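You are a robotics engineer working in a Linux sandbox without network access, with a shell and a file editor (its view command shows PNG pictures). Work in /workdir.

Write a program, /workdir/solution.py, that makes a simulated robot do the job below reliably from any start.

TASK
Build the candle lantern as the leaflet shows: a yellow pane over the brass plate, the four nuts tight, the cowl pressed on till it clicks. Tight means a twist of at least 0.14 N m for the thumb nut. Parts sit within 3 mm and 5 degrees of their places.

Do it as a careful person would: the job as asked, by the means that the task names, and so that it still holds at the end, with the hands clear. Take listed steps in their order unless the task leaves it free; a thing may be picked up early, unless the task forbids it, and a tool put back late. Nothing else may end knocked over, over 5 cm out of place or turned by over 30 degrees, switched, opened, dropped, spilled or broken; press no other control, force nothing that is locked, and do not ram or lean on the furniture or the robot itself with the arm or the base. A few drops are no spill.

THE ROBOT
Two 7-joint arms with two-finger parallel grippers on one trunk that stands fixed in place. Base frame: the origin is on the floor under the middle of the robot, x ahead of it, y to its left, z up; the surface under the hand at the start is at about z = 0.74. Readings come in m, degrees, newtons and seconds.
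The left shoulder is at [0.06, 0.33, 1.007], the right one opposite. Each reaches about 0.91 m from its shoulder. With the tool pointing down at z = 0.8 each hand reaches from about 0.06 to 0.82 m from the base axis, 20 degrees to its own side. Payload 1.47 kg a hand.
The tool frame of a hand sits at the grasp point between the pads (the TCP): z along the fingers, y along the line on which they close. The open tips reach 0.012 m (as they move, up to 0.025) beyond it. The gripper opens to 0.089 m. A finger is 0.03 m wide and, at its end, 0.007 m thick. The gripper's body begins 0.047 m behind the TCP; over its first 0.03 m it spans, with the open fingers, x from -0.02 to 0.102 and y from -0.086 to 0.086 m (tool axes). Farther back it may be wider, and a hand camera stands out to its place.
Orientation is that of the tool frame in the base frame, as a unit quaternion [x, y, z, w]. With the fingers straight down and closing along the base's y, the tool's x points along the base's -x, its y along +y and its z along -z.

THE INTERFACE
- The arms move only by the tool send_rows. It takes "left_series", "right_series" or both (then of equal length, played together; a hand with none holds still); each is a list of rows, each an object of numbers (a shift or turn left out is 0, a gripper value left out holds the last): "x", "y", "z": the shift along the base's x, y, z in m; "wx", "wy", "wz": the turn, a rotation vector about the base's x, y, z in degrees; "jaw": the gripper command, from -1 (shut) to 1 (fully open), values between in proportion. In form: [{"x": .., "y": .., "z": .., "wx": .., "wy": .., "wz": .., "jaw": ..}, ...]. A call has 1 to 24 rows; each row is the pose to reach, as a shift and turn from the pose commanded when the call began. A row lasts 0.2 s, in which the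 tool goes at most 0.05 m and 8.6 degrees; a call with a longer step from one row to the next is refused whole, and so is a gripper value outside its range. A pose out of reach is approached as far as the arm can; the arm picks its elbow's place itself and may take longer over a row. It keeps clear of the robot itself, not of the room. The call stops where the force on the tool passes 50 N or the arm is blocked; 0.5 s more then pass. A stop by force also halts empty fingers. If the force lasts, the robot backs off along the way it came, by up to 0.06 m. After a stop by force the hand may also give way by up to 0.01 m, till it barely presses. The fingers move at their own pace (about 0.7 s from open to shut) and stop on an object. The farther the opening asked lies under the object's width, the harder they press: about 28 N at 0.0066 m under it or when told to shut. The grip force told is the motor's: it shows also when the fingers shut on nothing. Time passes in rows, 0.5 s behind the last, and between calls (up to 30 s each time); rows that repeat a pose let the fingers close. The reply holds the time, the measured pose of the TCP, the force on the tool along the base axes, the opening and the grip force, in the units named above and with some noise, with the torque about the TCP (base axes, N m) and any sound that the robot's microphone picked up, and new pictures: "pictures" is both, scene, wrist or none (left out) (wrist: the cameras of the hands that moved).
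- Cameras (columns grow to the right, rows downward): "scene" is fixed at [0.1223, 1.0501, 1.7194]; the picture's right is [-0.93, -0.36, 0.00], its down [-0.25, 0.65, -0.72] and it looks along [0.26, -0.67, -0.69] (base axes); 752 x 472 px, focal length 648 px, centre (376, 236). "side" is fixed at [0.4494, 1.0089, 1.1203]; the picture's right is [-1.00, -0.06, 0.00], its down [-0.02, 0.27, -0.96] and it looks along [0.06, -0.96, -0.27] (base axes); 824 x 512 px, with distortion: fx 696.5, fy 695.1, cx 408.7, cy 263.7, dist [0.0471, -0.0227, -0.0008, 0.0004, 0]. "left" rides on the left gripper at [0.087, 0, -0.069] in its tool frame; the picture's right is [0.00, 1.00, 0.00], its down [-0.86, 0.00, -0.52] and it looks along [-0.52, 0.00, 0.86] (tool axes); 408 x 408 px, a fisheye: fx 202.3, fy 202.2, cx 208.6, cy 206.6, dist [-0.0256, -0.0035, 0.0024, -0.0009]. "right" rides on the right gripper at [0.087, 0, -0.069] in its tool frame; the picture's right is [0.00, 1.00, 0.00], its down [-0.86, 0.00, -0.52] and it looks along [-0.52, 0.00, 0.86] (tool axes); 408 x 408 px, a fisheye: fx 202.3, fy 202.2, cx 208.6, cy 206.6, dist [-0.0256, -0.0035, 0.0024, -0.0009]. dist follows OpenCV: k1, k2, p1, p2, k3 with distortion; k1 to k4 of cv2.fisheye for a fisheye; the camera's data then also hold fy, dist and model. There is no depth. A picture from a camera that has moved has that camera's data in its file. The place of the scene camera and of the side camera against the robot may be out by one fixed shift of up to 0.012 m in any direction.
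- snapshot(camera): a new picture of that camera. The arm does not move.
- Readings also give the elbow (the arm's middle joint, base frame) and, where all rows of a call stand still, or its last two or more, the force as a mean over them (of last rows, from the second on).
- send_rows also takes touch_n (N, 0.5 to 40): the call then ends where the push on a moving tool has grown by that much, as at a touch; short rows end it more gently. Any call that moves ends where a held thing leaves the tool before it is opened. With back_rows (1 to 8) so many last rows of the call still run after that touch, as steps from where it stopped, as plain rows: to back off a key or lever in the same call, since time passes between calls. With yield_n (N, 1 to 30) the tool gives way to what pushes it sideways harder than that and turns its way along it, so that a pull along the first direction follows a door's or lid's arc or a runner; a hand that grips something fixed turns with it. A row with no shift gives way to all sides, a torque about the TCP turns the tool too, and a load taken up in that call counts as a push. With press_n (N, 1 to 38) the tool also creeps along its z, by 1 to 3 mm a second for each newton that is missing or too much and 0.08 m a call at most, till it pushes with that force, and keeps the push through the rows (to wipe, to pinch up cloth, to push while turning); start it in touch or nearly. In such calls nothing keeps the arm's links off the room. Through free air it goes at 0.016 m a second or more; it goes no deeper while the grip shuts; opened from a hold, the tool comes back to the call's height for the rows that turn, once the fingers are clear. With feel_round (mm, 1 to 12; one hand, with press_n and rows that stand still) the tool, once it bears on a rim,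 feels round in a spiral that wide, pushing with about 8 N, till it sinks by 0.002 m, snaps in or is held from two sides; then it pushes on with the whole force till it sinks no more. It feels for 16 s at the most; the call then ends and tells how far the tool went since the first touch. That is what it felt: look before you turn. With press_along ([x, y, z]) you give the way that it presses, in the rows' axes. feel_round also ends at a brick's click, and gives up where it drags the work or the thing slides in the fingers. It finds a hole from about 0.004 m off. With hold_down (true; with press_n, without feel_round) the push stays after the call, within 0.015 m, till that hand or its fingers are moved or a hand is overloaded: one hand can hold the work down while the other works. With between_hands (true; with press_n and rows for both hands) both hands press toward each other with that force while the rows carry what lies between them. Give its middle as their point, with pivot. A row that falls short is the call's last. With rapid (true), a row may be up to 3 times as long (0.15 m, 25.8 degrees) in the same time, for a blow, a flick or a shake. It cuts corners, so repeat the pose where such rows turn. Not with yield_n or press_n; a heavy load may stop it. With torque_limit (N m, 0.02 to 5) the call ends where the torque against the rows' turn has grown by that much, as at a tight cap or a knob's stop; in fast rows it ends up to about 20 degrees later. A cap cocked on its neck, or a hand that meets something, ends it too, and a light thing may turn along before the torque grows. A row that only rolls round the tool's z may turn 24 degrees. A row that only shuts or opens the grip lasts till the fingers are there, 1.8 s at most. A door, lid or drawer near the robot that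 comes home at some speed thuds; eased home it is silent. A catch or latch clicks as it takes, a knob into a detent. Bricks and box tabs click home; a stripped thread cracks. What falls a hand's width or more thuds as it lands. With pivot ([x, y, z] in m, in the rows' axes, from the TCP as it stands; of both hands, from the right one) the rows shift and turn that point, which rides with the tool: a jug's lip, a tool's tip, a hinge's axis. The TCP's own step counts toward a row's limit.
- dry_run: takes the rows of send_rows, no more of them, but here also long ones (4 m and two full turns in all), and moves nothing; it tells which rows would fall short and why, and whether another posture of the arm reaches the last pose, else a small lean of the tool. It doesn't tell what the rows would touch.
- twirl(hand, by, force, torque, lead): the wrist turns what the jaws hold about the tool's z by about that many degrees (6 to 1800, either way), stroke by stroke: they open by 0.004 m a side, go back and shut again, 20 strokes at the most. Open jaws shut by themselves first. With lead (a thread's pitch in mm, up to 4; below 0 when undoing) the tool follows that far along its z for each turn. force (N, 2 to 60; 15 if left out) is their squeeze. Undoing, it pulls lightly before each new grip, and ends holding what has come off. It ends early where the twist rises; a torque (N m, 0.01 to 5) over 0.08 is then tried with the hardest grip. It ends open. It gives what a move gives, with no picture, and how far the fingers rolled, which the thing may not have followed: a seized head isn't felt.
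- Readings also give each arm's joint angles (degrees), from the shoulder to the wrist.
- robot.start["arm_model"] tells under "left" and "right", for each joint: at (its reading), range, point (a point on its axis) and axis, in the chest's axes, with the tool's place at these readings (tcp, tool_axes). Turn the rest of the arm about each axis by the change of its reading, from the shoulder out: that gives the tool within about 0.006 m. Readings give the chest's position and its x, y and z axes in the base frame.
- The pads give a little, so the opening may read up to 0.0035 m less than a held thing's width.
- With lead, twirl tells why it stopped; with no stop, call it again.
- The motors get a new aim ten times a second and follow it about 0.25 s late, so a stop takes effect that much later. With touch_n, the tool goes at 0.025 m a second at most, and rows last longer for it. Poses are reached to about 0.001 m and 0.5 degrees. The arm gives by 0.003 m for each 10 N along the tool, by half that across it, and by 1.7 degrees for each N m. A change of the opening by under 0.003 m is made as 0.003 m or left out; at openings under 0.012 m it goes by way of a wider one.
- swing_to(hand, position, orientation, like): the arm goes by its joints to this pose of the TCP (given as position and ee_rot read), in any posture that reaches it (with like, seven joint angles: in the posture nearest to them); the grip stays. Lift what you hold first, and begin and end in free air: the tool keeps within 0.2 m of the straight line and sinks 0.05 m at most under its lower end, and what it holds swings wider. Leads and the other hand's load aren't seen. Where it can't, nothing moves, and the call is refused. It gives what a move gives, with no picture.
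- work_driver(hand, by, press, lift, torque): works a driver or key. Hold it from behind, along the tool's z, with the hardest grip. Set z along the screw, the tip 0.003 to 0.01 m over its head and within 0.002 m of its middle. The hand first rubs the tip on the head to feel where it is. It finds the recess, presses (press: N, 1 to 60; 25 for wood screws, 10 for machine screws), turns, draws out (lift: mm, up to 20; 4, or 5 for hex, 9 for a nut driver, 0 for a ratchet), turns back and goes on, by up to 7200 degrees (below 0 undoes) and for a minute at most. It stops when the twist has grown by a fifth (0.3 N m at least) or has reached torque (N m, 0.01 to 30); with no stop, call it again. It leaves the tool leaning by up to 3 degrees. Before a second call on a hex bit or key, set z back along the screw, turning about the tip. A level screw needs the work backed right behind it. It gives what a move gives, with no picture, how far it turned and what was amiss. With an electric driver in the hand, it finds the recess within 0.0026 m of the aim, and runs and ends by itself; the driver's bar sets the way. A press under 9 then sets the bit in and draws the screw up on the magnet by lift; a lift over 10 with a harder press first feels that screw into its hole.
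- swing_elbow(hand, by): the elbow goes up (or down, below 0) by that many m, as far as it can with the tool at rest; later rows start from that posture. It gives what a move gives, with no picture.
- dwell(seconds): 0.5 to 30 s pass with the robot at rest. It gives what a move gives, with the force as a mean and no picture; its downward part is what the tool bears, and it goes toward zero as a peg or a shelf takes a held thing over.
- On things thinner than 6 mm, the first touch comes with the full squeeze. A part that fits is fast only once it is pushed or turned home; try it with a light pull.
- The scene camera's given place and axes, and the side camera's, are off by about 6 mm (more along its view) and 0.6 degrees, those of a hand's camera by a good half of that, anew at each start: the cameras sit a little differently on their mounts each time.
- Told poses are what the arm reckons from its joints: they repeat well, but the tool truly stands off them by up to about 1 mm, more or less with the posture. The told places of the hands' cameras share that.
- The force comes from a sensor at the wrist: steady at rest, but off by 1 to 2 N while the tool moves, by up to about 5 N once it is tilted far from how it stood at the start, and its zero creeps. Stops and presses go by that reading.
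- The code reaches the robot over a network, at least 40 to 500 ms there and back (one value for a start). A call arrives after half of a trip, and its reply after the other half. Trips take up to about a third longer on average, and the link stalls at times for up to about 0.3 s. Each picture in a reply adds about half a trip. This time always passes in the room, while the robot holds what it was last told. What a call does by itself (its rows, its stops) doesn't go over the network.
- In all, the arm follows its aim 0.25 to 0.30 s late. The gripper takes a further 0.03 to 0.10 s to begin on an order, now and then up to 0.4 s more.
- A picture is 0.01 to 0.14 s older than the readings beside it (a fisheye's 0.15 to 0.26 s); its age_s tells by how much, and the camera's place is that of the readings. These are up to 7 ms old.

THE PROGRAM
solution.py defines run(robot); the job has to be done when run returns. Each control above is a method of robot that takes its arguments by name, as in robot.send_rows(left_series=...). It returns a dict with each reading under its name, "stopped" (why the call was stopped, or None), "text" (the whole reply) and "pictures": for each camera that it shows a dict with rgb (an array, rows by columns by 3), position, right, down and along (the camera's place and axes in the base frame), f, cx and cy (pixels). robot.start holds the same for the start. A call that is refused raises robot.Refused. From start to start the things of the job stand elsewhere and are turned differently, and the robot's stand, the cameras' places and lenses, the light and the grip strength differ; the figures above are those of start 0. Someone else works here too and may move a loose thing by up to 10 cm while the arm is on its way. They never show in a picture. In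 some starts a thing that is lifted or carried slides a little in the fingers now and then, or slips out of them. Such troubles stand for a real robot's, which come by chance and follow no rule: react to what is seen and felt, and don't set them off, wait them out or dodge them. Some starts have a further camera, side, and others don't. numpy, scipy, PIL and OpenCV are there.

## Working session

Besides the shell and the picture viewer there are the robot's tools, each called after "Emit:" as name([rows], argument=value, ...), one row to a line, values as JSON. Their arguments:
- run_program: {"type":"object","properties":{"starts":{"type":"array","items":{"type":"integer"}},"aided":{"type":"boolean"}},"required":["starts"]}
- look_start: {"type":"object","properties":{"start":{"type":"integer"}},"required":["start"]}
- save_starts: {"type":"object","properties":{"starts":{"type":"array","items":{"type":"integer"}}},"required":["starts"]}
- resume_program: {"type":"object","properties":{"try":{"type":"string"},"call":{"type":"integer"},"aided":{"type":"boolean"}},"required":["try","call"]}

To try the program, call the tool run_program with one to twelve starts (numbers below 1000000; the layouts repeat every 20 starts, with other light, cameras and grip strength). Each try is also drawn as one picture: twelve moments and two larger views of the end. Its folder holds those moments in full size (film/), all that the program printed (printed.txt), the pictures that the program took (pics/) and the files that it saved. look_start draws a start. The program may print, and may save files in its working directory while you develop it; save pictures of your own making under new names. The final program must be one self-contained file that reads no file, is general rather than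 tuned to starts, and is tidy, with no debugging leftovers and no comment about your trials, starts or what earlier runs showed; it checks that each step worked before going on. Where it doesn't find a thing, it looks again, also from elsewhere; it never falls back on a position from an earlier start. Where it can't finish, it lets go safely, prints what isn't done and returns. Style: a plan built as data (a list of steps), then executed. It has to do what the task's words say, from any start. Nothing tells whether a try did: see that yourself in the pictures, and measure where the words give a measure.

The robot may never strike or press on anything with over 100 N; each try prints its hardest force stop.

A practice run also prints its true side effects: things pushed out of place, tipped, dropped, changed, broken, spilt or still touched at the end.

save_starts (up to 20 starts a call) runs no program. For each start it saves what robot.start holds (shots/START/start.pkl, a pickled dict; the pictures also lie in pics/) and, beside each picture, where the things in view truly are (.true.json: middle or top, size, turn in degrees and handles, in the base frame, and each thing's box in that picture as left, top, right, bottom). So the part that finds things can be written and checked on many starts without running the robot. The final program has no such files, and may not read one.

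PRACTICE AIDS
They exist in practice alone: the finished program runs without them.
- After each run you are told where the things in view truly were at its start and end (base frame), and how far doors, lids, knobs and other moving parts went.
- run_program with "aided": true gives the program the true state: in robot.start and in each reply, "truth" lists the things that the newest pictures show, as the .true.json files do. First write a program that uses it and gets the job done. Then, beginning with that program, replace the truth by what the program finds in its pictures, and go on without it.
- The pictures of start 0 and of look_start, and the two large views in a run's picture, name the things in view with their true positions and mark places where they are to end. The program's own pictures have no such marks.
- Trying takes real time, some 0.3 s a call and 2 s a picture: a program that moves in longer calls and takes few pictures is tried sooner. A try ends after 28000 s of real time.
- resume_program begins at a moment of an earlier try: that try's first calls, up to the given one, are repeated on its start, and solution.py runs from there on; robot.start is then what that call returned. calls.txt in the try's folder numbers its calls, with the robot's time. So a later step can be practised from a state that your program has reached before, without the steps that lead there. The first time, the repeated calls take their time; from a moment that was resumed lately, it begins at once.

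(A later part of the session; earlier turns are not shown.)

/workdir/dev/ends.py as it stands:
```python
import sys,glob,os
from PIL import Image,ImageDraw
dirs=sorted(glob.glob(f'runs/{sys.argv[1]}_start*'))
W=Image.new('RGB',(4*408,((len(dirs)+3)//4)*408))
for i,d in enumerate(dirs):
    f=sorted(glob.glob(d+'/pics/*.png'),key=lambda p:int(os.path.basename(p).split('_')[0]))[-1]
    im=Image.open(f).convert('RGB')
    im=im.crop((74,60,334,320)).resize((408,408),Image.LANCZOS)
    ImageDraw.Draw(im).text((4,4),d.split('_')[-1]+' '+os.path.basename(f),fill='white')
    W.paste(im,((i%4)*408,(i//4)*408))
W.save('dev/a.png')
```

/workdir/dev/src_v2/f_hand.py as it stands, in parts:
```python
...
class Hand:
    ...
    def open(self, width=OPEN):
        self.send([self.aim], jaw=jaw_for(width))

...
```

Emit:
run_program(starts=[412,413,414,415,416,417,418,419,420,421,427,428])

```text
start 412: the program ran to its end; ended at 1611 s after 869 calls; force stops 0; side effects: none; picture: runs/039_start412/film.png
truly, at the start (base frame, m): lantern base middle [0.395, 0.12, 0.802], turned -47.0 degrees; candle dish middle [0.553, 0.172, 0.748], turned 25.0 degrees; stub candle middle [0.252, 0.229, 0.762], turned -121.0 degrees; grooved post middle [0.3, 0.453, 0.795], turned -98.0 degrees; yellow pane middle [0.405, 0.312, 0.791], turned -83.0 degrees; grooved post middle [0.293, 0.403, 0.795], turned 82.0 degrees; teal pane middle [0.44, 0.316, 0.791], turned -83.0 degrees; grooved post middle [0.286, 0.354, 0.795], turned -8.0 degrees; yellow pane middle [0.51, 0.324, 0.791], turned -83.0 degrees; grooved post middle [0.279, 0.304, 0.795], turned -98.0 degrees; teal pane middle [0.475, 0.32, 0.791], turned -83.0 degrees; top frame middle [0.437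, -0.123, 0.745], turned 86.0 degrees; copper hood middle [0.458, -0.334, 0.765], turned 97.0 degrees; thumb nut middle [0.542, -0.32, 0.747], turned 66.0 degrees; thumb nut middle [0.604, -0.186, 0.747], turned 164.0 degrees; thumb nut middle [0.293, -0.346, 0.747], turned 176.0 degrees
truly, at the end (base frame, m): lantern base middle [0.4, 0.116, 0.802], turned -52.0 degrees; candle dish middle [0.399, 0.116, 0.761], turned 4.0 degrees; stub candle middle [0.399, 0.115, 0.779], turned -75.0 degrees; grooved post middle [0.392, 0.051, 0.798], turned 39.0 degrees; yellow pane middle [0.436, 0.144, 0.799], turned -52.0 degrees; grooved post middle [0.335, 0.124, 0.798], turned -52.0 degrees; teal pane middle [0.371, 0.152, 0.799], turned 38.0 degrees; grooved post middle [0.407, 0.181, 0.798], turned -141.0 degrees; yellow pane middle [0.363, 0.088, 0.799], turned -52.0 degrees; grooved post middle [0.465, 0.108, 0.798], turned 128.0 degrees; teal pane middle [0.428, 0.079, 0.799], turned 38.0 degrees; top frame middle [0.4, 0.116, 0.848], turned 128.0 degrees; copper hood middle [0.399, 0.116, 0.871], turned 128.0 degrees; thumb nut middle [0.392, 0.051, 0.86], turned 72.0 degrees; thumb nut middle [0.335, 0.124, 0.86], turned -176.0 degrees; thumb nut middle [0.464, 0.108, 0.86], turned -179.0 degrees
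Trouble in step 'the candle into the dish': the candle slipped out of the fingers.
Trouble in step 'nut 4 onto its rod': the nut slipped out of the fingers.

start 413: the program ran to its end; ended at 1625 s after 810 calls; force stops 0; side effects: none; picture: runs/039_start413/film.png
truly, at the start (base frame, m): lantern base middle [0.487, 0.073, 0.802], turned -126.0 degrees; candle dish middle [0.325, 0.147, 0.748], turned 14.0 degrees; stub candle middle [0.33, -0.228, 0.762], turned 6.0 degrees; grooved post middle [0.347, 0.45, 0.795], turned -57.0 degrees; yellow pane middle [0.506, 0.259, 0.791], turned -78.0 degrees; grooved post middle [0.374, 0.408, 0.795], turned 123.0 degrees; teal pane middle [0.54, 0.266, 0.791], turned -78.0 degrees; grooved post middle [0.402, 0.366, 0.795], turned 33.0 degrees; yellow pane middle [0.608, 0.28, 0.791], turned -78.0 degrees; grooved post middle [0.429, 0.324, 0.795], turned -57.0 degrees; teal pane middle [0.574, 0.273, 0.791], turned -78.0 degrees; top frame middle [0.395, -0.348, 0.745], turned 83.0 degrees; copper hood middle [0.628, -0.248, 0.765], turned -151.0 degrees; thumb nut middle [0.305, -0.118, 0.747], turned 15.0 degrees; thumb nut middle [0.429, -0.15, 0.747], turned 112.0 degrees; thumb nut middle [0.25, 0.114, 0.747], turned -98.0 degrees
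truly, at the end (base frame, m): lantern base middle [0.489, 0.067, 0.802], turned -128.0 degrees; candle dish middle [0.489, 0.067, 0.761], turned 6.0 degrees; stub candle middle [0.489, 0.066, 0.779], turned 28.0 degrees; grooved post middle [0.554, 0.075, 0.798], turned 142.0 degrees; yellow pane middle [0.453, 0.096, 0.799], turned 52.0 degrees; grooved post middle [0.482, 0.132, 0.798], turned -128.0 degrees; teal pane middle [0.518, 0.104, 0.799], turned -39.0 degrees; grooved post middle [0.497, 0.003, 0.798], turned 52.0 degrees; yellow pane middle [0.526, 0.038, 0.799], turned 51.0 degrees; grooved post middle [0.425, 0.059, 0.798], turned -38.0 degrees; teal pane middle [0.461, 0.031, 0.799], turned -38.0 degrees; top frame middle [0.489, 0.067, 0.848], turned 141.0 degrees; copper hood middle [0.488, 0.067, 0.871], turned -129.0 degrees; thumb nut middle [0.554, 0.075, 0.86], turned -17.0 degrees; thumb nut middle [0.497, 0.003, 0.86], turned 72.0 degrees; thumb nut middle [0.481, 0.132, 0.86], turned -104.0 degrees

start 414: the program ran to its end; ended at 1536 s after 831 calls; force stops 0; side effects: none; picture: runs/039_start414/film.png
truly, at the start (base frame, m): lantern base middle [0.564, -0.039, 0.802], turned -92.0 degrees; candle dish middle [0.396, 0.042, 0.748], turned -162.0 degrees; stub candle middle [0.314, -0.379, 0.762], turned -117.0 degrees; grooved post middle [0.239, 0.343, 0.795], turned -79.0 degrees; yellow pane middle [0.473, 0.228, 0.791], turned -128.0 degrees; grooved post middle [0.249, 0.294, 0.795], turned 101.0 degrees; teal pane middle [0.501, 0.206, 0.791], turned -128.0 degrees; grooved post middle [0.258, 0.245, 0.795], turned 11.0 degrees; yellow pane middle [0.556, 0.163, 0.791], turned -128.0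 degrees; grooved post middle [0.268, 0.196, 0.795], turned -79.0 degrees; teal pane middle [0.528, 0.185, 0.791], turned -128.0 degrees; top frame middle [0.36, -0.12, 0.745], turned -91.0 degrees; copper hood middle [0.472, -0.303, 0.765], turned 19.0 degrees; thumb nut middle [0.238, -0.416, 0.747], turned -95.0 degrees; thumb nut middle [0.235, -0.053, 0.747], turned -9.0 degrees; thumb nut middle [0.396, 0.137, 0.747], turned 27.0 degrees
truly, at the end (base frame, m): lantern base middle [0.554, -0.021, 0.802], turned -98.0 degrees; candle dish middle [0.553, -0.021, 0.761], turned 161.0 degrees; stub candle middle [0.553, -0.021, 0.779], turned -124.0 degrees; grooved post middle [0.606, 0.019, 0.798], turned 173.0 degrees; yellow pane middle [0.508, -0.015, 0.799], turned 82.0 degrees; grooved post middle [0.594, -0.072, 0.798], turned 82.0 degrees; teal pane middle [0.56, 0.025, 0.799], turned 172.0 degrees; grooved post middle [0.502, -0.06, 0.798], turned -7.0 degrees; yellow pane middle [0.6, -0.027, 0.799], turned 82.0 degrees; grooved post middle [0.515, 0.031, 0.798], turned -99.0 degrees; teal pane middle [0.548, -0.066, 0.799], turned 173.0 degrees; top frame middle [0.554, -0.02, 0.848], turned -98.0 degrees; copper hood middle [0.554, -0.021, 0.871], turned 82.0 degrees; thumb nut middle [0.605, 0.019, 0.86], turned -108.0 degrees; thumb nut middle [0.593, -0.072, 0.86], turned -74.0 degrees; thumb nut middle [0.502, -0.06, 0.86], turned -44.0 degrees
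Trouble in step 'nut 4 onto its rod': the nut is not where it was.

start 415: the program ran to its end; ended at 1691 s after 814 calls; force stops 0; side effects: none; picture: runs/039_start415/film.png
truly, at the start (base frame, m): lantern base middle [0.523, 0.221, 0.802], turned -24.0 degrees; candle dish middle [0.289, 0.219, 0.748], turned 163.0 degrees; stub candle middle [0.444, 0.101, 0.762], turned -91.0 degrees; grooved post middle [0.265, 0.473, 0.795], turned -81.0 degrees; yellow pane middle [0.459, 0.411, 0.791], turned -105.0 degrees; grooved post middle [0.273, 0.423, 0.795], turned 99.0 degrees; teal pane middle [0.493, 0.402, 0.791], turned -105.0 degrees; grooved post middle [0.281, 0.374, 0.795], turned 9.0 degrees; yellow pane middle [0.561, 0.384, 0.791], turned -105.0 degrees; grooved post middle [0.289, 0.325, 0.795], turned -81.0 degrees; teal pane middle [0.527, 0.393, 0.791], turned -105.0 degrees; top frame middle [0.43, -0.013, 0.745], turned -172.0 degrees; copper hood middle [0.329, -0.205, 0.765], turned -5.0 degrees; thumb nut middle [0.581, -0.088, 0.747], turned -168.0 degrees; thumb nut middle [0.292, -0.048, 0.747], turned -177.0 degrees; thumb nut middle [0.246, -0.244, 0.747], turned 150.0 degrees
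truly, at the end (base frame, m): lantern base middle [0.528, 0.221, 0.802], turned -28.0 degrees; candle dish middle [0.528, 0.22, 0.761], turned -134.0 degrees; stub candle middle [0.528, 0.22, 0.779], turned -28.0 degrees; grooved post middle [0.591, 0.241, 0.798], turned 152.0 degrees; yellow pane middle [0.507, 0.181, 0.799], turned 152.0 degrees; grooved post middle [0.466, 0.202, 0.798], turned -28.0 degrees; teal pane middle [0.569, 0.2, 0.799], turned -118.0 degrees; grooved post middle [0.509, 0.284, 0.798], turned -118.0 degrees; yellow pane middle [0.55, 0.262, 0.799], turned 152.0 degrees; grooved post middle [0.547, 0.159, 0.798], turned 62.0 degrees; teal pane middle [0.487, 0.243, 0.799], turned -117.0 degrees; top frame middle [0.528, 0.222, 0.848], turned -118.0 degrees; copper hood middle [0.528, 0.222, 0.871], turned 62.0 degrees; thumb nut middle [0.466, 0.202, 0.86], turned -165.0 degrees; thumb nut middle [0.509, 0.283, 0.86], turned -113.0 degrees; thumb nut middle [0.547, 0.159, 0.86], turned 99.0 degrees

start 416: the program ran to its end; ended at 1656 s after 849 calls; force stops 0; side effects: none; picture: runs/039_start416/film.png
truly, at the start (base frame, m): lantern base middle [0.414, 0.007, 0.802], turned -106.0 degrees; candle dish middle [0.561, 0.133, 0.748], turned 154.0 degrees; stub candle middle [0.474, -0.315, 0.762], turned 107.0 degrees; grooved post middle [0.329, 0.361, 0.795], turned -76.0 degrees; yellow pane middle [0.448, 0.246, 0.791], turned -72.0 degrees; grooved post middle [0.341, 0.313, 0.795], turned 104.0 degrees; teal pane middle [0.482, 0.256, 0.791], turned -72.0 degrees; grooved post middle [0.353, 0.264, 0.795], turned 14.0 degrees; yellow pane middle [0.548, 0.278, 0.791], turned -72.0 degrees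; grooved post middle [0.365, 0.216, 0.795], turned -76.0 degrees; teal pane middle [0.515, 0.267, 0.791], turned -72.0 degrees; top frame middle [0.613, -0.17, 0.745], turned 54.0 degrees; copper hood middle [0.376, -0.413, 0.765], turned -93.0 degrees; thumb nut middle [0.55, -0.291, 0.747], turned -24.0 degrees; thumb nut middle [0.607, -0.309, 0.747], turned -23.0 degrees; thumb nut middle [0.4, -0.189, 0.747], turned 97.0 degrees
truly, at the end (base frame, m): lantern base middle [0.416, 0.007, 0.802], turned -106.0 degrees; candle dish middle [0.415, 0.007, 0.761], turned -162.0 degrees; stub candle middle [0.415, 0.008, 0.779], turned -113.0 degrees; grooved post middle [0.473, 0.039, 0.798], turned 164.0 degrees; yellow pane middle [0.372, 0.02, 0.799], turned -106.0 degrees; grooved post middle [0.448, -0.05, 0.798], turned 74.0 degrees; teal pane middle [0.404, -0.037, 0.799], turned -16.0 degrees; grooved post middle [0.359, -0.024, 0.798], turned -17.0 degrees; yellow pane middle [0.46, -0.005, 0.799], turned -106.0 degrees; grooved post middle [0.384, 0.064, 0.798], turned -105.0 degrees; teal pane middle [0.429, 0.051, 0.799], turned -16.0 degrees; top frame middle [0.417, 0.007, 0.848], turned 74.0 degrees; copper hood middle [0.416, 0.007, 0.871], turned -16.0 degrees; thumb nut middle [0.359, -0.024, 0.86], turned -39.0 degrees; thumb nut middle [0.448, -0.05, 0.86], turned -40.0 degrees; thumb nut middle [0.384, 0.064, 0.86], turned 83.0 degrees
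Trouble in step 'the candle into the dish': the candle is not where it was.

start 417: the program ran to its end; ended at 1739 s after 815 calls; force stops 0; side effects: none; picture: runs/039_start417/film.png
truly, at the start (base frame, m): lantern base middle [0.362, 0.24, 0.802], turned -71.0 degrees; candle dish middle [0.344, 0.106, 0.748], turned 38.0 degrees; stub candle middle [0.403, -0.024, 0.762], turned 94.0 degrees; grooved post middle [0.376, 0.536, 0.795], turned -84.0 degrees; yellow pane middle [0.473, 0.44, 0.791], turned -120.0 degrees; grooved post middle [0.381, 0.486, 0.795], turned 96.0 degrees; teal pane middle [0.503, 0.423, 0.791], turned -120.0 degrees; grooved post middle [0.387, 0.437, 0.795], turned 6.0 degrees; yellow pane middle [0.564, 0.388, 0.791], turned -120.0 degrees; grooved post middle [0.392, 0.387, 0.795], turned -84.0 degrees; teal pane middle [0.533, 0.405, 0.791], turned -120.0 degrees; top frame middle [0.562, 0.008, 0.745], turned 171.0 degrees; copper hood middle [0.568, 0.238, 0.765], turned -83.0 degrees; thumb nut middle [0.348, -0.165, 0.747], turned -96.0 degrees; thumb nut middle [0.381, -0.084, 0.747], turned 161.0 degrees; thumb nut middle [0.454, 0.065, 0.747], turned -70.0 degrees
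truly, at the end (base frame, m): lantern base middle [0.365, 0.24, 0.802], turned -73.0 degrees; candle dish middle [0.365, 0.239, 0.761], turned 116.0 degrees; stub candle middle [0.365, 0.239, 0.779], turned 51.0 degrees; grooved post middle [0.423, 0.209, 0.798], turned 106.0 degrees; yellow pane middle [0.41, 0.252, 0.799], turned 106.0 degrees; grooved post middle [0.309, 0.271, 0.798], turned -74.0 degrees; teal pane middle [0.352, 0.284, 0.799], turned -164.0 degrees; grooved post middle [0.335, 0.183, 0.798], turned 16.0 degrees; yellow pane middle [0.322, 0.226, 0.799], turned 106.0 degrees; grooved post middle [0.397, 0.297, 0.798], turned -163.0 degrees; teal pane middle [0.378, 0.195, 0.799], turned -163.0 degrees; top frame middle [0.365, 0.24, 0.848], turned -163.0 degrees; copper hood middle [0.364, 0.24, 0.871], turned -73.0 degrees; thumb nut middle [0.308, 0.271, 0.86], turned -79.0 degrees; thumb nut middle [0.334, 0.183, 0.86], turned 148.0 degrees; thumb nut middle [0.397, 0.297, 0.86], turned -59.0 degrees
Trouble in step 'the cowl onto the chimney': the cowl is not where it was.

start 418: the program ran to its end; ended at 1736 s after 841 calls; force stops 0; side effects: none; picture: runs/039_start418/film.png
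truly, at the start (base frame, m): lantern base middle [0.4, 0.136, 0.802], turned -17.0 degrees; candle dish middle [0.412, -0.06, 0.748], turned 176.0 degrees; stub candle middle [0.677, 0.178, 0.762], turned -150.0 degrees; grooved post middle [0.336, 0.406, 0.795], turned -75.0 degrees; yellow pane middle [0.439, 0.369, 0.791], turned -93.0 degrees; grooved post middle [0.35, 0.358, 0.795], turned 105.0 degrees; teal pane middle [0.474, 0.367, 0.791], turned -93.0 degrees; grooved post middle [0.363, 0.31, 0.795], turned 15.0 degrees; yellow pane middle [0.543, 0.363, 0.791], turned -93.0 degrees; grooved post middle [0.376, 0.261, 0.795], turned -75.0 degrees; teal pane middle [0.509, 0.365, 0.791], turned -93.0 degrees; top frame middle [0.561, -0.064, 0.745], turned -13.0 degrees; copper hood middle [0.755, -0.239, 0.765], turned 101.0 degrees; thumb nut middle [0.412, -0.171, 0.747], turned -78.0 degrees; thumb nut middle [0.601, 0.192, 0.747], turned 163.0 degrees; thumb nut middle [0.514, 0.093, 0.747], turned -34.0 degrees
truly, at the end (base frame, m): lantern base middle [0.402, 0.133, 0.802], turned -21.0 degrees; candle dish middle [0.401, 0.133, 0.761], turned -175.0 degrees; stub candle middle [0.401, 0.133, 0.779], turned 138.0 degrees; grooved post middle [0.376, 0.192, 0.798], turned -111.0 degrees; yellow pane middle [0.418, 0.176, 0.799], turned 159.0 degrees; grooved post middle [0.462, 0.16, 0.798], turned 159.0 degrees; teal pane middle [0.445, 0.116, 0.799], turned 69.0 degrees; grooved post middle [0.428, 0.074, 0.798], turned 68.0 degrees; yellow pane middle [0.385, 0.09, 0.799], turned 159.0 degrees; grooved post middle [0.342, 0.106, 0.798], turned -21.0 degrees; teal pane middle [0.359, 0.149, 0.799], turned 69.0 degrees; top frame middle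 [0.402, 0.133, 0.848], turned -21.0 degrees; copper hood middle [0.402, 0.134, 0.871], turned 159.0 degrees; thumb nut middle [0.461, 0.16, 0.86], turned -72.0 degrees; thumb nut middle [0.375, 0.193, 0.86], turned 50.0 degrees; thumb nut middle [0.428, 0.074, 0.86], turned -89.0 degrees
Trouble in step 'the candle into the dish': the candle is not where it was.

start 419: the program ran to its end; ended at 1599 s after 841 calls; force stops 0; side effects: none; picture: runs/039_start419/film.png
truly, at the start (base frame, m): lantern base middle [0.35, 0.043, 0.802], turned 2.0 degrees; candle dish middle [0.347, 0.195, 0.748], turned -11.0 degrees; stub candle middle [0.476, -0.179, 0.762], turned 57.0 degrees; grooved post middle [0.323, 0.47, 0.795], turned -75.0 degrees; yellow pane middle [0.466, 0.316, 0.791], turned -125.0 degrees; grooved post middle [0.336, 0.422, 0.795], turned 105.0 degrees; teal pane middle [0.495, 0.296, 0.791], turned -125.0 degrees; grooved post middle [0.348, 0.373, 0.795], turned 15.0 degrees; yellow pane middle [0.552, 0.255, 0.791], turned -125.0 degrees; grooved post middle [0.361, 0.325, 0.795], turned -75.0 degrees; teal pane middle [0.523, 0.276, 0.791], turned -125.0 degrees; top frame middle [0.572, 0.01, 0.745], turned -74.0 degrees; copper hood middle [0.445, -0.353, 0.765], turned -166.0 degrees; thumb nut middle [0.323, -0.225, 0.747], turned -39.0 degrees; thumb nut middle [0.355, -0.169, 0.747], turned -61.0 degrees; thumb nut middle [0.398, -0.089, 0.747], turned -41.0 degrees
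truly, at the end (base frame, m): lantern base middle [0.351, 0.037, 0.802], turned -1.0 degrees; candle dish middle [0.351, 0.037, 0.761], turned -42.0 degrees; stub candle middle [0.351, 0.037, 0.779], turned 117.0 degrees; grooved post middle [0.398, 0.083, 0.798], turned 179.0 degrees; yellow pane middle [0.35, -0.009, 0.799], turned 180.0 degrees; grooved post middle [0.396, -0.01, 0.798], turned 88.0 degrees; teal pane middle [0.397, 0.036, 0.799], turned 89.0 degrees; grooved post middle [0.304, -0.008, 0.798], turned -1.0 degrees; yellow pane middle [0.352, 0.083, 0.799], turned 180.0 degrees; grooved post middle [0.305, 0.084, 0.798], turned -92.0 degrees; teal pane middle [0.305, 0.038, 0.799], turned 90.0 degrees; top frame middle [0.35, 0.038, 0.848], turned -1.0 degrees; copper hood middle [0.35, 0.037, 0.871], turned -91.0 degrees; thumb nut middle [0.305, 0.084, 0.86], turned -43.0 degrees; thumb nut middle [0.304, -0.008, 0.86], turned -64.0 degrees; thumb nut middle [0.396, -0.009, 0.86], turned -73.0 degrees

start 420: the program ran to its end; ended at 1907 s after 927 calls; force stops 0; side effects: none; picture: runs/039_start420/film.png
truly, at the start (base frame, m): lantern base middle [0.506, 0.211, 0.802], turned -80.0 degrees; candle dish middle [0.318, 0.106, 0.748], turned 151.0 degrees; stub candle middle [0.363, 0.032, 0.762], turned 137.0 degrees; grooved post middle [0.336, 0.442, 0.795], turned -72.0 degrees; yellow pane middle [0.452, 0.389, 0.791], turned -94.0 degrees; grooved post middle [0.352, 0.395, 0.795], turned 108.0 degrees; teal pane middle [0.487, 0.387, 0.791], turned -94.0 degrees; grooved post middle [0.367, 0.347, 0.795], turned 18.0 degrees; yellow pane middle [0.557, 0.382, 0.791], turned -94.0 degrees;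 grooved post middle [0.383, 0.3, 0.795], turned -72.0 degrees; teal pane middle [0.522, 0.384, 0.791], turned -94.0 degrees; top frame middle [0.596, -0.027, 0.745], turned -164.0 degrees; copper hood middle [0.346, -0.211, 0.765], turned 93.0 degrees; thumb nut middle [0.564, -0.146, 0.747], turned 83.0 degrees; thumb nut middle [0.56, -0.218, 0.747], turned -64.0 degrees; thumb nut middle [0.451, 0.039, 0.747], turned -175.0 degrees
truly, at the end (base frame, m): lantern base middle [0.51, 0.205, 0.802], turned -84.0 degrees; candle dish middle [0.509, 0.204, 0.761], turned -173.0 degrees; stub candle middle [0.51, 0.204, 0.779], turned 174.0 degrees; grooved post middle [0.551, 0.256, 0.798], turned -174.0 degrees; yellow pane middle [0.465, 0.199, 0.799], turned 97.0 degrees; grooved post middle [0.561, 0.165, 0.798], turned 95.0 degrees; teal pane middle [0.505, 0.251, 0.799], turned -174.0 degrees; grooved post middle [0.47, 0.154, 0.798], turned 6.0 degrees; yellow pane middle [0.556, 0.21, 0.799], turned 96.0 degrees; grooved post middle [0.459, 0.246, 0.798], turned -83.0 degrees; teal pane middle [0.515, 0.16, 0.799], turned -173.0 degrees; top frame middle [0.509, 0.205, 0.848], turned -173.0 degrees; copper hood middle [0.508, 0.206, 0.871], turned 97.0 degrees; thumb nut middle [0.561, 0.165, 0.86], turned 29.0 degrees; thumb nut middle [0.469, 0.154, 0.86], turned -16.0 degrees; thumb nut middle [0.459, 0.246, 0.86], turned -140.0 degrees
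Trouble in step 'nut 3 onto its rod': the nut slipped out of the fingers.
Trouble in step 'nut 4 onto its rod': the nut slipped out of the fingers.
Trouble in step 'nut 4 onto its rod': the nut is not where it was.
Trouble in step 'nut 4 onto its rod': the nut is not where it was.
Trouble in step 'nut 4 onto its rod': the nut slipped out of the fingers.

start 421: the program ran to its end; ended at 2001 s after 913 calls; force stops 0; side effects: none; picture: runs/039_start421/film.png
truly, at the start (base frame, m): lantern base middle [0.718, 0.059, 0.802], turned -64.0 degrees; candle dish middle [0.495, 0.025, 0.748], turned 112.0 degrees; stub candle middle [0.672, -0.319, 0.762], turned -106.0 degrees; grooved post middle [0.472, 0.363, 0.795], turned -79.0 degrees; yellow pane middle [0.604, 0.236, 0.791], turned -103.0 degrees; grooved post middle [0.482, 0.314, 0.795], turned 101.0 degrees; teal pane middle [0.638, 0.227, 0.791], turned -103.0 degrees; grooved post middle [0.492, 0.265, 0.795], turned 11.0 degrees; yellow pane middle [0.706, 0.211, 0.791], turned -103.0 degrees; grooved post middle [0.502, 0.216, 0.795], turned -79.0 degrees; teal pane middle [0.672, 0.219, 0.791], turned -103.0 degrees; top frame middle [0.665, -0.138, 0.745], turned -67.0 degrees; copper hood middle [0.487, -0.335, 0.765], turned -110.0 degrees; thumb nut middle [0.474, -0.204, 0.747], turned -60.0 degrees; thumb nut middle [0.534, -0.122, 0.747], turned 23.0 degrees; thumb nut middle [0.428, 0.153, 0.747], turned -54.0 degrees
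truly, at the end (base frame, m): lantern base middle [0.6, 0.092, 0.802], turned -66.0 degrees; candle dish middle [0.6, 0.092, 0.761], turned 17.0 degrees; stub candle middle [0.6, 0.092, 0.779], turned -75.0 degrees; grooved post middle [0.539, 0.116, 0.798], turned -65.0 degrees; yellow pane middle [0.642, 0.111, 0.799], turned 115.0 degrees; grooved post middle [0.661, 0.069, 0.798], turned 113.0 degrees; teal pane middle [0.58, 0.135, 0.799], turned -156.0 degrees; grooved post middle [0.576, 0.032, 0.798], turned 24.0 degrees; yellow pane middle [0.558, 0.073, 0.799], turned 114.0 degrees; grooved post middle [0.623, 0.153, 0.798], turned -156.0 degrees; teal pane middle [0.618, 0.05, 0.799], turned -156.0 degrees; top frame middle [0.6, 0.091, 0.848], turned 24.0 degrees; copper hood middle [0.6, 0.092, 0.871], turned -67.0 degrees; thumb nut middle [0.539, 0.116, 0.86], turned -60.0 degrees; thumb nut middle [0.66, 0.069, 0.86], turned 16.0 degrees; thumb nut middle [0.576, 0.032, 0.86], turned -151.0 degrees
Trouble in step 'the cowl onto the chimney': the cowl slipped out of the fingers.

start 427: the program ran to its end; ended at 1787 s after 864 calls; force stops 0; side effects: none; picture: runs/039_start427/film.png
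truly, at the start (base frame, m): lantern base middle [0.527, 0.12, 0.802], turned 88.0 degrees; candle dish middle [0.339, -0.022, 0.748], turned 70.0 degrees; stub candle middle [0.286, -0.255, 0.762], turned -165.0 degrees; grooved post middle [0.346, 0.296, 0.795], turned -104.0 degrees; yellow pane middle [0.418, 0.275, 0.791], turned -74.0 degrees; grooved post middle [0.334, 0.247, 0.795], turned 76.0 degrees; teal pane middle [0.452, 0.285, 0.791], turned -74.0 degrees; grooved post middle [0.322, 0.199, 0.795], turned -14.0 degrees; yellow pane middle [0.519, 0.304, 0.791], turned -74.0 degrees; grooved post middle [0.311, 0.15, 0.795], turned -104.0 degrees; teal pane middle [0.486, 0.294, 0.791], turned -74.0 degrees; top frame middle [0.521, -0.185, 0.745], turned -7.0 degrees; copper hood middle [0.593, -0.379, 0.765], turned 154.0 degrees; thumb nut middle [0.305, -0.451, 0.747], turned -127.0 degrees; thumb nut middle [0.464, -0.307, 0.747], turned -144.0 degrees; thumb nut middle [0.645, -0.167, 0.747], turned -109.0 degrees
truly, at the end (base frame, m): lantern base middle [0.532, 0.122, 0.802], turned 83.0 degrees; candle dish middle [0.531, 0.121, 0.761], turned 93.0 degrees; stub candle middle [0.531, 0.122, 0.779], turned -109.0 degrees; grooved post middle [0.583, 0.162, 0.798], turned 173.0 degrees; yellow pane middle [0.577, 0.115, 0.799], turned -97.0 degrees; grooved post middle [0.572, 0.07, 0.798], turned 83.0 degrees; teal pane middle [0.537, 0.167, 0.799], turned -7.0 degrees; grooved post middle [0.48, 0.082, 0.798], turned -8.0 degrees; yellow pane middle [0.486, 0.127, 0.799], turned -97.0 degrees; grooved post middle [0.491, 0.173, 0.798], turned -99.0 degrees; teal pane middle [0.526, 0.075, 0.799], turned -7.0 degrees; top frame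 middle [0.532, 0.122, 0.848], turned -8.0 degrees; copper hood middle [0.531, 0.122, 0.871], turned 172.0 degrees; thumb nut middle [0.492, 0.173, 0.86], turned -76.0 degrees; thumb nut middle [0.48, 0.082, 0.86], turned -122.0 degrees; thumb nut middle [0.583, 0.162, 0.86], turned -61.0 degrees

start 428: the program ran to its end; ended at 1679 s after 782 calls; force stops 0; side effects: none; picture: runs/039_start428/film.png
truly, at the start (base frame, m): lantern base middle [0.456, 0.02, 0.802], turned -171.0 degrees; candle dish middle [0.513, -0.145, 0.748], turned -105.0 degrees; stub candle middle [0.701, -0.377, 0.762], turned 90.0 degrees; grooved post middle [0.327, 0.216, 0.795], turned -93.0 degrees; yellow pane middle [0.573, 0.15, 0.791], turned -81.0 degrees; grooved post middle [0.325, 0.166, 0.795], turned 87.0 degrees; teal pane middle [0.607, 0.156, 0.791], turned -81.0 degrees; grooved post middle [0.323, 0.116, 0.795], turned -3.0 degrees; yellow pane middle [0.676, 0.167, 0.791], turned -81.0 degrees; grooved post middle [0.321, 0.066, 0.795], turned -93.0 degrees; teal pane middle [0.642, 0.161, 0.791], turned -81.0 degrees; top frame middle [0.631, -0.197, 0.745], turned -79.0 degrees; copper hood middle [0.562, -0.362, 0.765], turned 62.0 degrees; thumb nut middle [0.329, -0.041, 0.747], turned -61.0 degrees; thumb nut middle [0.363, -0.396, 0.747], turned 76.0 degrees; thumb nut middle [0.467, -0.304, 0.747], turned 59.0 degrees
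truly, at the end (base frame, m): lantern base middle [0.459, 0.026, 0.802], turned -178.0 degrees; candle dish middle [0.459, 0.026, 0.761], turned -102.0 degrees; stub candle middle [0.459, 0.026, 0.779], turned 93.0 degrees; grooved post middle [0.504, 0.074, 0.798], turned -177.0 degrees; yellow pane middle [0.46, -0.02, 0.799], turned 2.0 degrees; grooved post middle [0.415, -0.021, 0.798], turned 2.0 degrees; teal pane middle [0.506, 0.028, 0.799], turned -89.0 degrees; grooved post middle [0.412, 0.071, 0.798], turned -89.0 degrees; yellow pane middle [0.457, 0.072, 0.799], turned 2.0 degrees; grooved post middle [0.507, -0.018, 0.798], turned 93.0 degrees; teal pane middle [0.413, 0.025, 0.799], turned -88.0 degrees; top frame middle [0.46, 0.027, 0.848], turned -88.0 degrees; copper hood middle [0.46, 0.027, 0.871], turned 92.0 degrees; thumb nut middle [0.507, -0.018, 0.86], turned -1.0 degrees; thumb nut middle [0.415, -0.021, 0.86], turned 106.0 degrees; thumb nut middle [0.504, 0.074, 0.86], turned 63.0 degrees
```

```bash
cd /workdir; python dev/ends.py 039; ls runs/039_start412; head -c 1200 runs/039_start412/calls.txt; echo; tail -n 30 runs/039_start412/calls.txt | cut -c1-260; cat dev/nt.sh
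```

```text
calls.txt
film
film.png
pics
printed.txt
solution.py
1 3.3 s swing_to
2 6.6 s swing_to
3 8.0 s send_rows
4 11.1 s send_rows
5 12.9 s send_rows
6 14.0 s swing_elbow
7 14.1 s snapshot
8 17.4 s send_rows
9 17.5 s snapshot
10 20.8 s send_rows
11 20.9 s snapshot
12 24.2 s send_rows
13 24.4 s snapshot
14 27.5 s send_rows
15 29.3 s send_rows
16 32.3 s send_rows
17 33.4 s swing_elbow
18 35.5 s send_rows
19 36.5 s swing_elbow
20 36.6 s snapshot
21 39.9 s send_rows
22 40.0 s snapshot
23 43.3 s send_rows
24 43.4 s snapshot
25 46.7 s send_rows
26 47.9 s swing_elbow
27 48.0 s snapshot
28 64.7 s send_rows
29 66.6 s send_rows
30 69.6 s send_rows
31 70.6 s send_rows
32 72.5 s swing_to
33 73.5 s send_rows
34 73.6 s snapshot
35 75.0 s send_rows
36 80.5 s send_rows
37 80.6 s snapshot
38 81.8 s send_rows
39 83.5 s send_rows
40 84.9 s send_rows
41 86.4 s send_rows
42 88.0 s send_rows
43 89.9 s send_rows
44 90.0 s snapshot
45 91.4 s send_rows
46 97.4 s send_rows
47 97.5 s snapshot
48 99.4 s send_rows
49 100.6 s send_rows
50 103.5 s send_rows
51 104.5 s send_rows
52 106.2 s send_rows
53 107.4 s send_rows
54 107.5 s snapshot
55 110.6 s send_rows
56 110.7 s snapshot
57 112.0 s send_rows
58 116.4 s send_rows
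59 116.5 s snapshot
60 117.7 s send_rows
61 120.2 s
840 1560.6 s snapshot
841 1562.0 s send_rows
842 1568.5 s send_rows
843 1568.6 s snapshot
844 1569.8 s send_rows
845 1571.9 s send_rows
846 1573.1 s send_rows
847 1574.5 s send_rows
848 1576.5 s send_rows
849 1578.8 s send_rows
850 1578.9 s snapshot
851 1581.0 s send_rows
852 1582.8 s send_rows
853 1582.8 s snapshot
854 1585.8 s send_rows
855 1587.0 s send_rows
856 1588.2 s send_rows
857 1589.5 s send_rows
858 1590.7 s send_rows
859 1594.5 s send_rows
860 1598.3 s send_rows
861 1599.4 s send_rows
862 1600.4 s send_rows
863 1601.5 s send_rows
864 1602.5 s send_rows
865 1603.8 s send_rows
866 1605.2 s send_rows
867 1605.3 s snapshot
868 1609.7 s send_rows
869 1611.4 s send_rows
#!/bin/bash
# nt.sh RUN [pattern]: compact notes of each try
for d in /workdir/runs/$1*/; do echo "== $(basename $d)"; grep -E "${2:-NOTE|TROUBLE|DROP|gone|put down|heard th}" $d/dbg.txt | sed -E 's/yaw [-0-9.]+ n \[[^]]*\] //; s/([0-9]{2,})\.[0-9]*/\1/g; s/(\.[0-9]{2})[0-9]+/\1/g; s/NOTE //; s/TROUBLE OutOfReach the/OOR/; s/hand does not get to//; s/yellow pane/Y/; s/teal pane/T/; s/ +/ /g; s/\[ /[/g; s/ \]/]/g; s/sup //; s/[][]//g; s/heard //' | cut -c1-${W:-110} | tr '\n' '|'; echo; done
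```

View /workdir/dev/a.png

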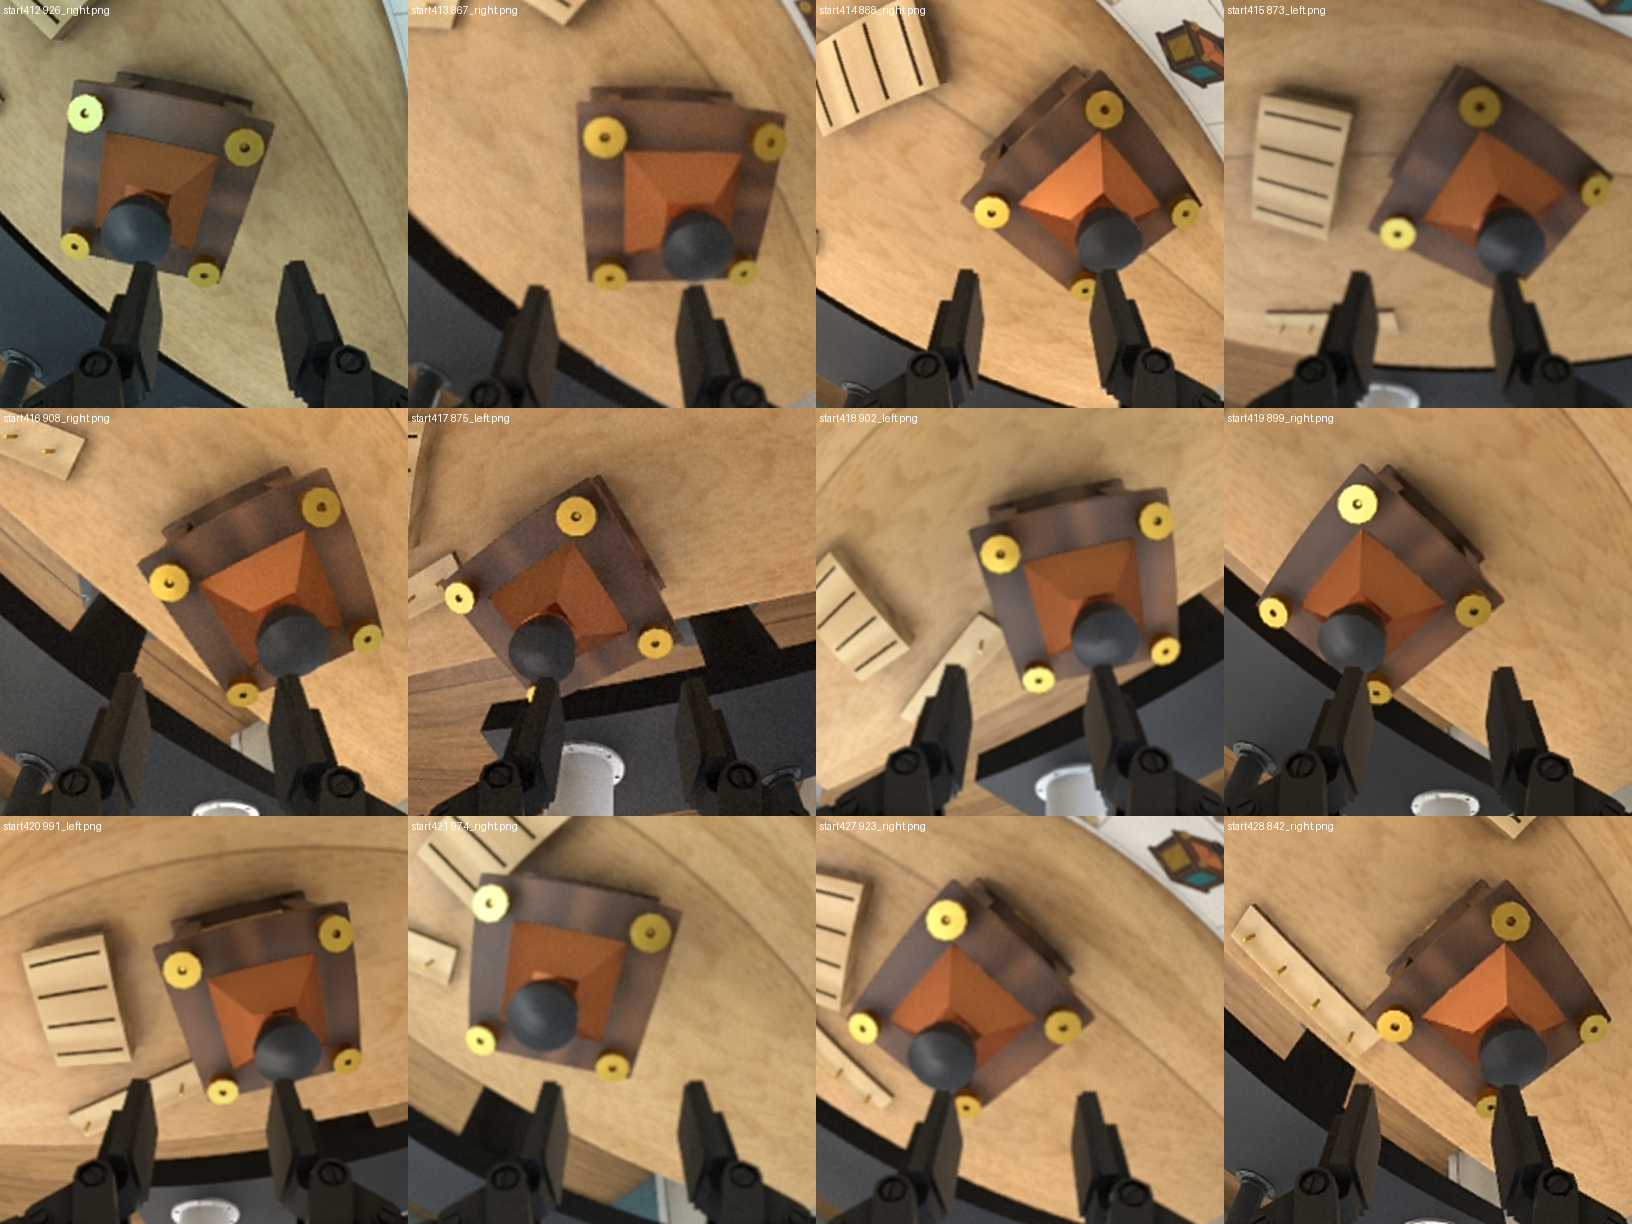

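View /workdir/runs/039_start420/film.png

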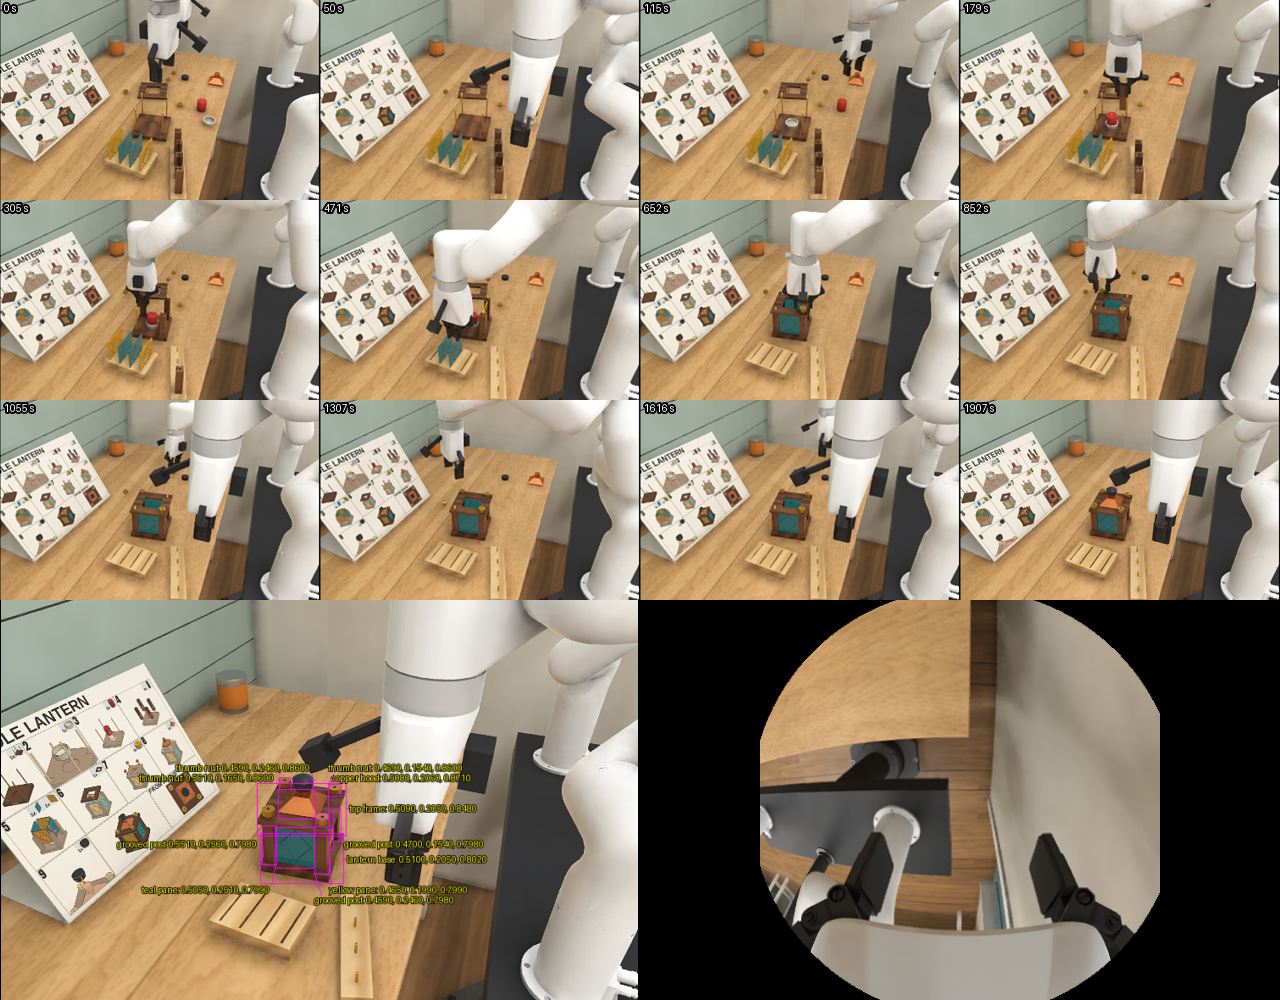

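```bash
cd /workdir; ls runs/039_start420/film; cat runs/039_start420/printed.txt; for d in runs/039_*; do cmp $d/solution.py solution.py; done; ls runs/039_start420/pics | head -5
```

```text
00_0s.png
01_50s.png
02_115s.png
03_179s.png
04_305s.png
05_471s.png
06_652s.png
07_852s.png
08_1055s.png
09_1307s.png
10_1616s.png
11_1907s.png
Trouble in step 'nut 3 onto its rod': the nut slipped out of the fingers.
Trouble in step 'nut 4 onto its rod': the nut slipped out of the fingers.
Trouble in step 'nut 4 onto its rod': the nut is not where it was.
Trouble in step 'nut 4 onto its rod': the nut is not where it was.
Trouble in step 'nut 4 onto its rod': the nut slipped out of the fingers.
000_left.json
000_left.png
000_right.json
000_right.png
000_scene.json
```

```bash
cd /workdir; cat > dev/chk.py <<'E'
import numpy as np,sys
# order: base dish candle post Y post T post Y post T frame hood nut nut nut ; x y (mm) yaw ; all reported heights were the seated ones
K="base dish candle post Y post T post Y post T frame hood nut nut nut".split()
def w(a,p): return (a+p/2)%p-p/2
for line in open(sys.argv[1]):
    n,*r=line.split('|'); P=[tuple(map(float,x.split())) for x in r]; bx,by,ba=P[0]; c,s=np.cos(np.radians(ba)),np.sin(np.radians(ba)); worst=[0,0]
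    for k,(x,y,a) in zip(K[1:],P[1:]):
        l=np.array([c*(x-bx)+s*(y-by),-s*(x-bx)+c*(y-by)])
        want={'post':46*np.sign(l),'nut':46*np.sign(l),'Y':np.array([0,46*np.sign(l[1])]),'T':np.array([46*np.sign(l[0]),0])}.get(k,np.zeros(2))
        da={'Y':w(a-ba,180),'T':w(a-ba-90,180),'frame':w(a-ba,90),'hood':w(a-ba,90),'post':w(a-ba-np.degrees(np.arctan2(-want[1],-want[0]))+45,360)}.get(k,0)
        worst=[max(worst[0],np.linalg.norm(l-want)),max(worst[1],abs(da))]
    print(n,'worst offset %.1f mm, turn %.0f deg'%tuple(worst))
E
cat > /tmp/e039.txt <<'E'
412|400 116 -52|399 116 4|399 115 -75|392 51 39|436 144 -52|335 124 -52|371 152 38|407 181 -141|363 88 -52|465 108 128|428 79 38|400 116 128|399 116 128|392 51 0|335 124 0|464 108 0
413|489 67 -128|489 67 0|489 66 0|554 75 142|453 96 52|482 132 -128|518 104 -39|497 3 52|526 38 51|425 59 -38|461 31 -38|489 67 141|488 67 -129|554 75 0|497 3 0|481 132 0
414|554 -21 -98|553 -21 0|553 -21 0|606 19 173|508 -15 82|594 -72 82|560 25 172|502 -60 -7|600 -27 82|515 31 -99|548 -66 173|554 -20 -98|554 -21 82|605 19 0|593 -72 0|502 -60 0
415|528 221 -28|528 220 0|528 220 0|591 241 152|507 181 152|466 202 -28|569 200 -118|509 284 -118|550 262 152|547 159 62|487 243 -117|528 222 -118|528 222 62|466 202 0|509 283 0|547 159 0
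416|416 7 -106|415 7 0|415 8 0|473 39 164|372 20 -106|448 -50 74|404 -37 -16|359 -24 -17|460 -5 -106|384 64 -105|429 51 -16|417 7 74|416 7 -16|359 -24 0|448 -50 0|384 64 0
417|365 240 -73|365 239 0|365 239 0|423 209 106|410 252 106|309 271 -74|352 284 -164|335 183 16|322 226 106|397 297 -163|378 195 -163|365 240 -163|364 240 -73|308 271 0|334 183 0|397 297 0
418|402 133 -21|401 133 0|401 133 0|376 192 -111|418 176 159|462 160 159|445 116 69|428 74 68|385 90 159|342 106 -21|359 149 69|402 133 -21|402 134 159|461 160 0|375 193 0|428 74 0
419|351 37 -1|351 37 0|351 37 0|398 83 179|350 -9 180|396 -10 88|397 36 89|304 -8 -1|352 83 180|305 84 -92|305 38 90|350 38 -1|350 37 -91|305 84 0|304 -8 0|396 -9 0
420|510 205 -84|509 204 0|510 204 0|551 256 -174|465 199 97|561 165 95|505 251 -174|470 154 6|556 210 96|459 246 -83|515 160 -173|509 205 -173|508 206 97|561 165 0|469 154 0|459 246 0
421|600 92 -66|600 92 0|600 92 0|539 116 -65|642 111 115|661 69 113|580 135 -156|576 32 24|558 73 114|623 153 -156|618 50 -156|600 91 24|600 92 -67|539 116 0|660 69 0|576 32 0
427|532 122 83|531 121 0|531 122 0|583 162 173|577 115 -97|572 70 83|537 167 -7|480 82 -8|486 127 -97|491 173 -99|526 75 -7|532 122 -8|531 122 172|492 173 0|480 82 0|583 162 0
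428|459 26 -178|459 26 0|459 26 0|504 74 -177|460 -20 2|415 -21 2|506 28 -89|412 71 -89|457 72 2|507 -18 93|413 25 -88|460 27 -88|460 27 92|507 -18 0|415 -21 0|504 74 0
E
python dev/chk.py /tmp/e039.txt; grep -h "drawn" runs/038_*/dbg.txt | awk '{print $2, $(NF-4), $(NF-3), $(NF-2), $(NF-1), $NF}' | sed -E 's#/[-0-9.]+##g' | tr '\n' ';'
```

```text
412 worst offset 1.4 mm, turn 1 deg
413 worst offset 1.0 mm, turn 1 deg
414 worst offset 1.3 mm, turn 1 deg
415 worst offset 1.3 mm, turn 1 deg
416 worst offset 1.4 mm, turn 1 deg
417 worst offset 1.8 mm, turn 1 deg
418 worst offset 1.0 mm, turn 1 deg
419 worst offset 1.4 mm, turn 1 deg
420 worst offset 2.2 mm, turn 1 deg
421 worst offset 1.6 mm, turn 1 deg
427 worst offset 1.5 mm, turn 2 deg
428 worst offset 1.4 mm, turn 1 deg
drawn 12 16 15 15 19;drawn 15 15 19 18 25;drawn 14 17 19 19 22;drawn 16 15 17 22 22;drawn 14 13 24 19 22;drawn 11 15 18 22 17;drawn 13 16 17 20 23;drawn 14 17 19 19 18;drawn 14 14 18 17 20;drawn 14 15 17 18 21;drawn 14 15 17 18 26;drawn 14 17 15 20 23;drawn 12 16 16 18 20;drawn 14 16 20 18 22;drawn 14 18 17 17 21;drawn 15 17 21 24 22;drawn 12 17 16 18 23;drawn 16 15 18 21 20;drawn 13 15 19 20 25;drawn 13 16 18 17 19;drawn 15 17 17 19 23;drawn 16 13 18 21 22;drawn 14 17 17 19 24;drawn 14 16 16 22 26;
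```

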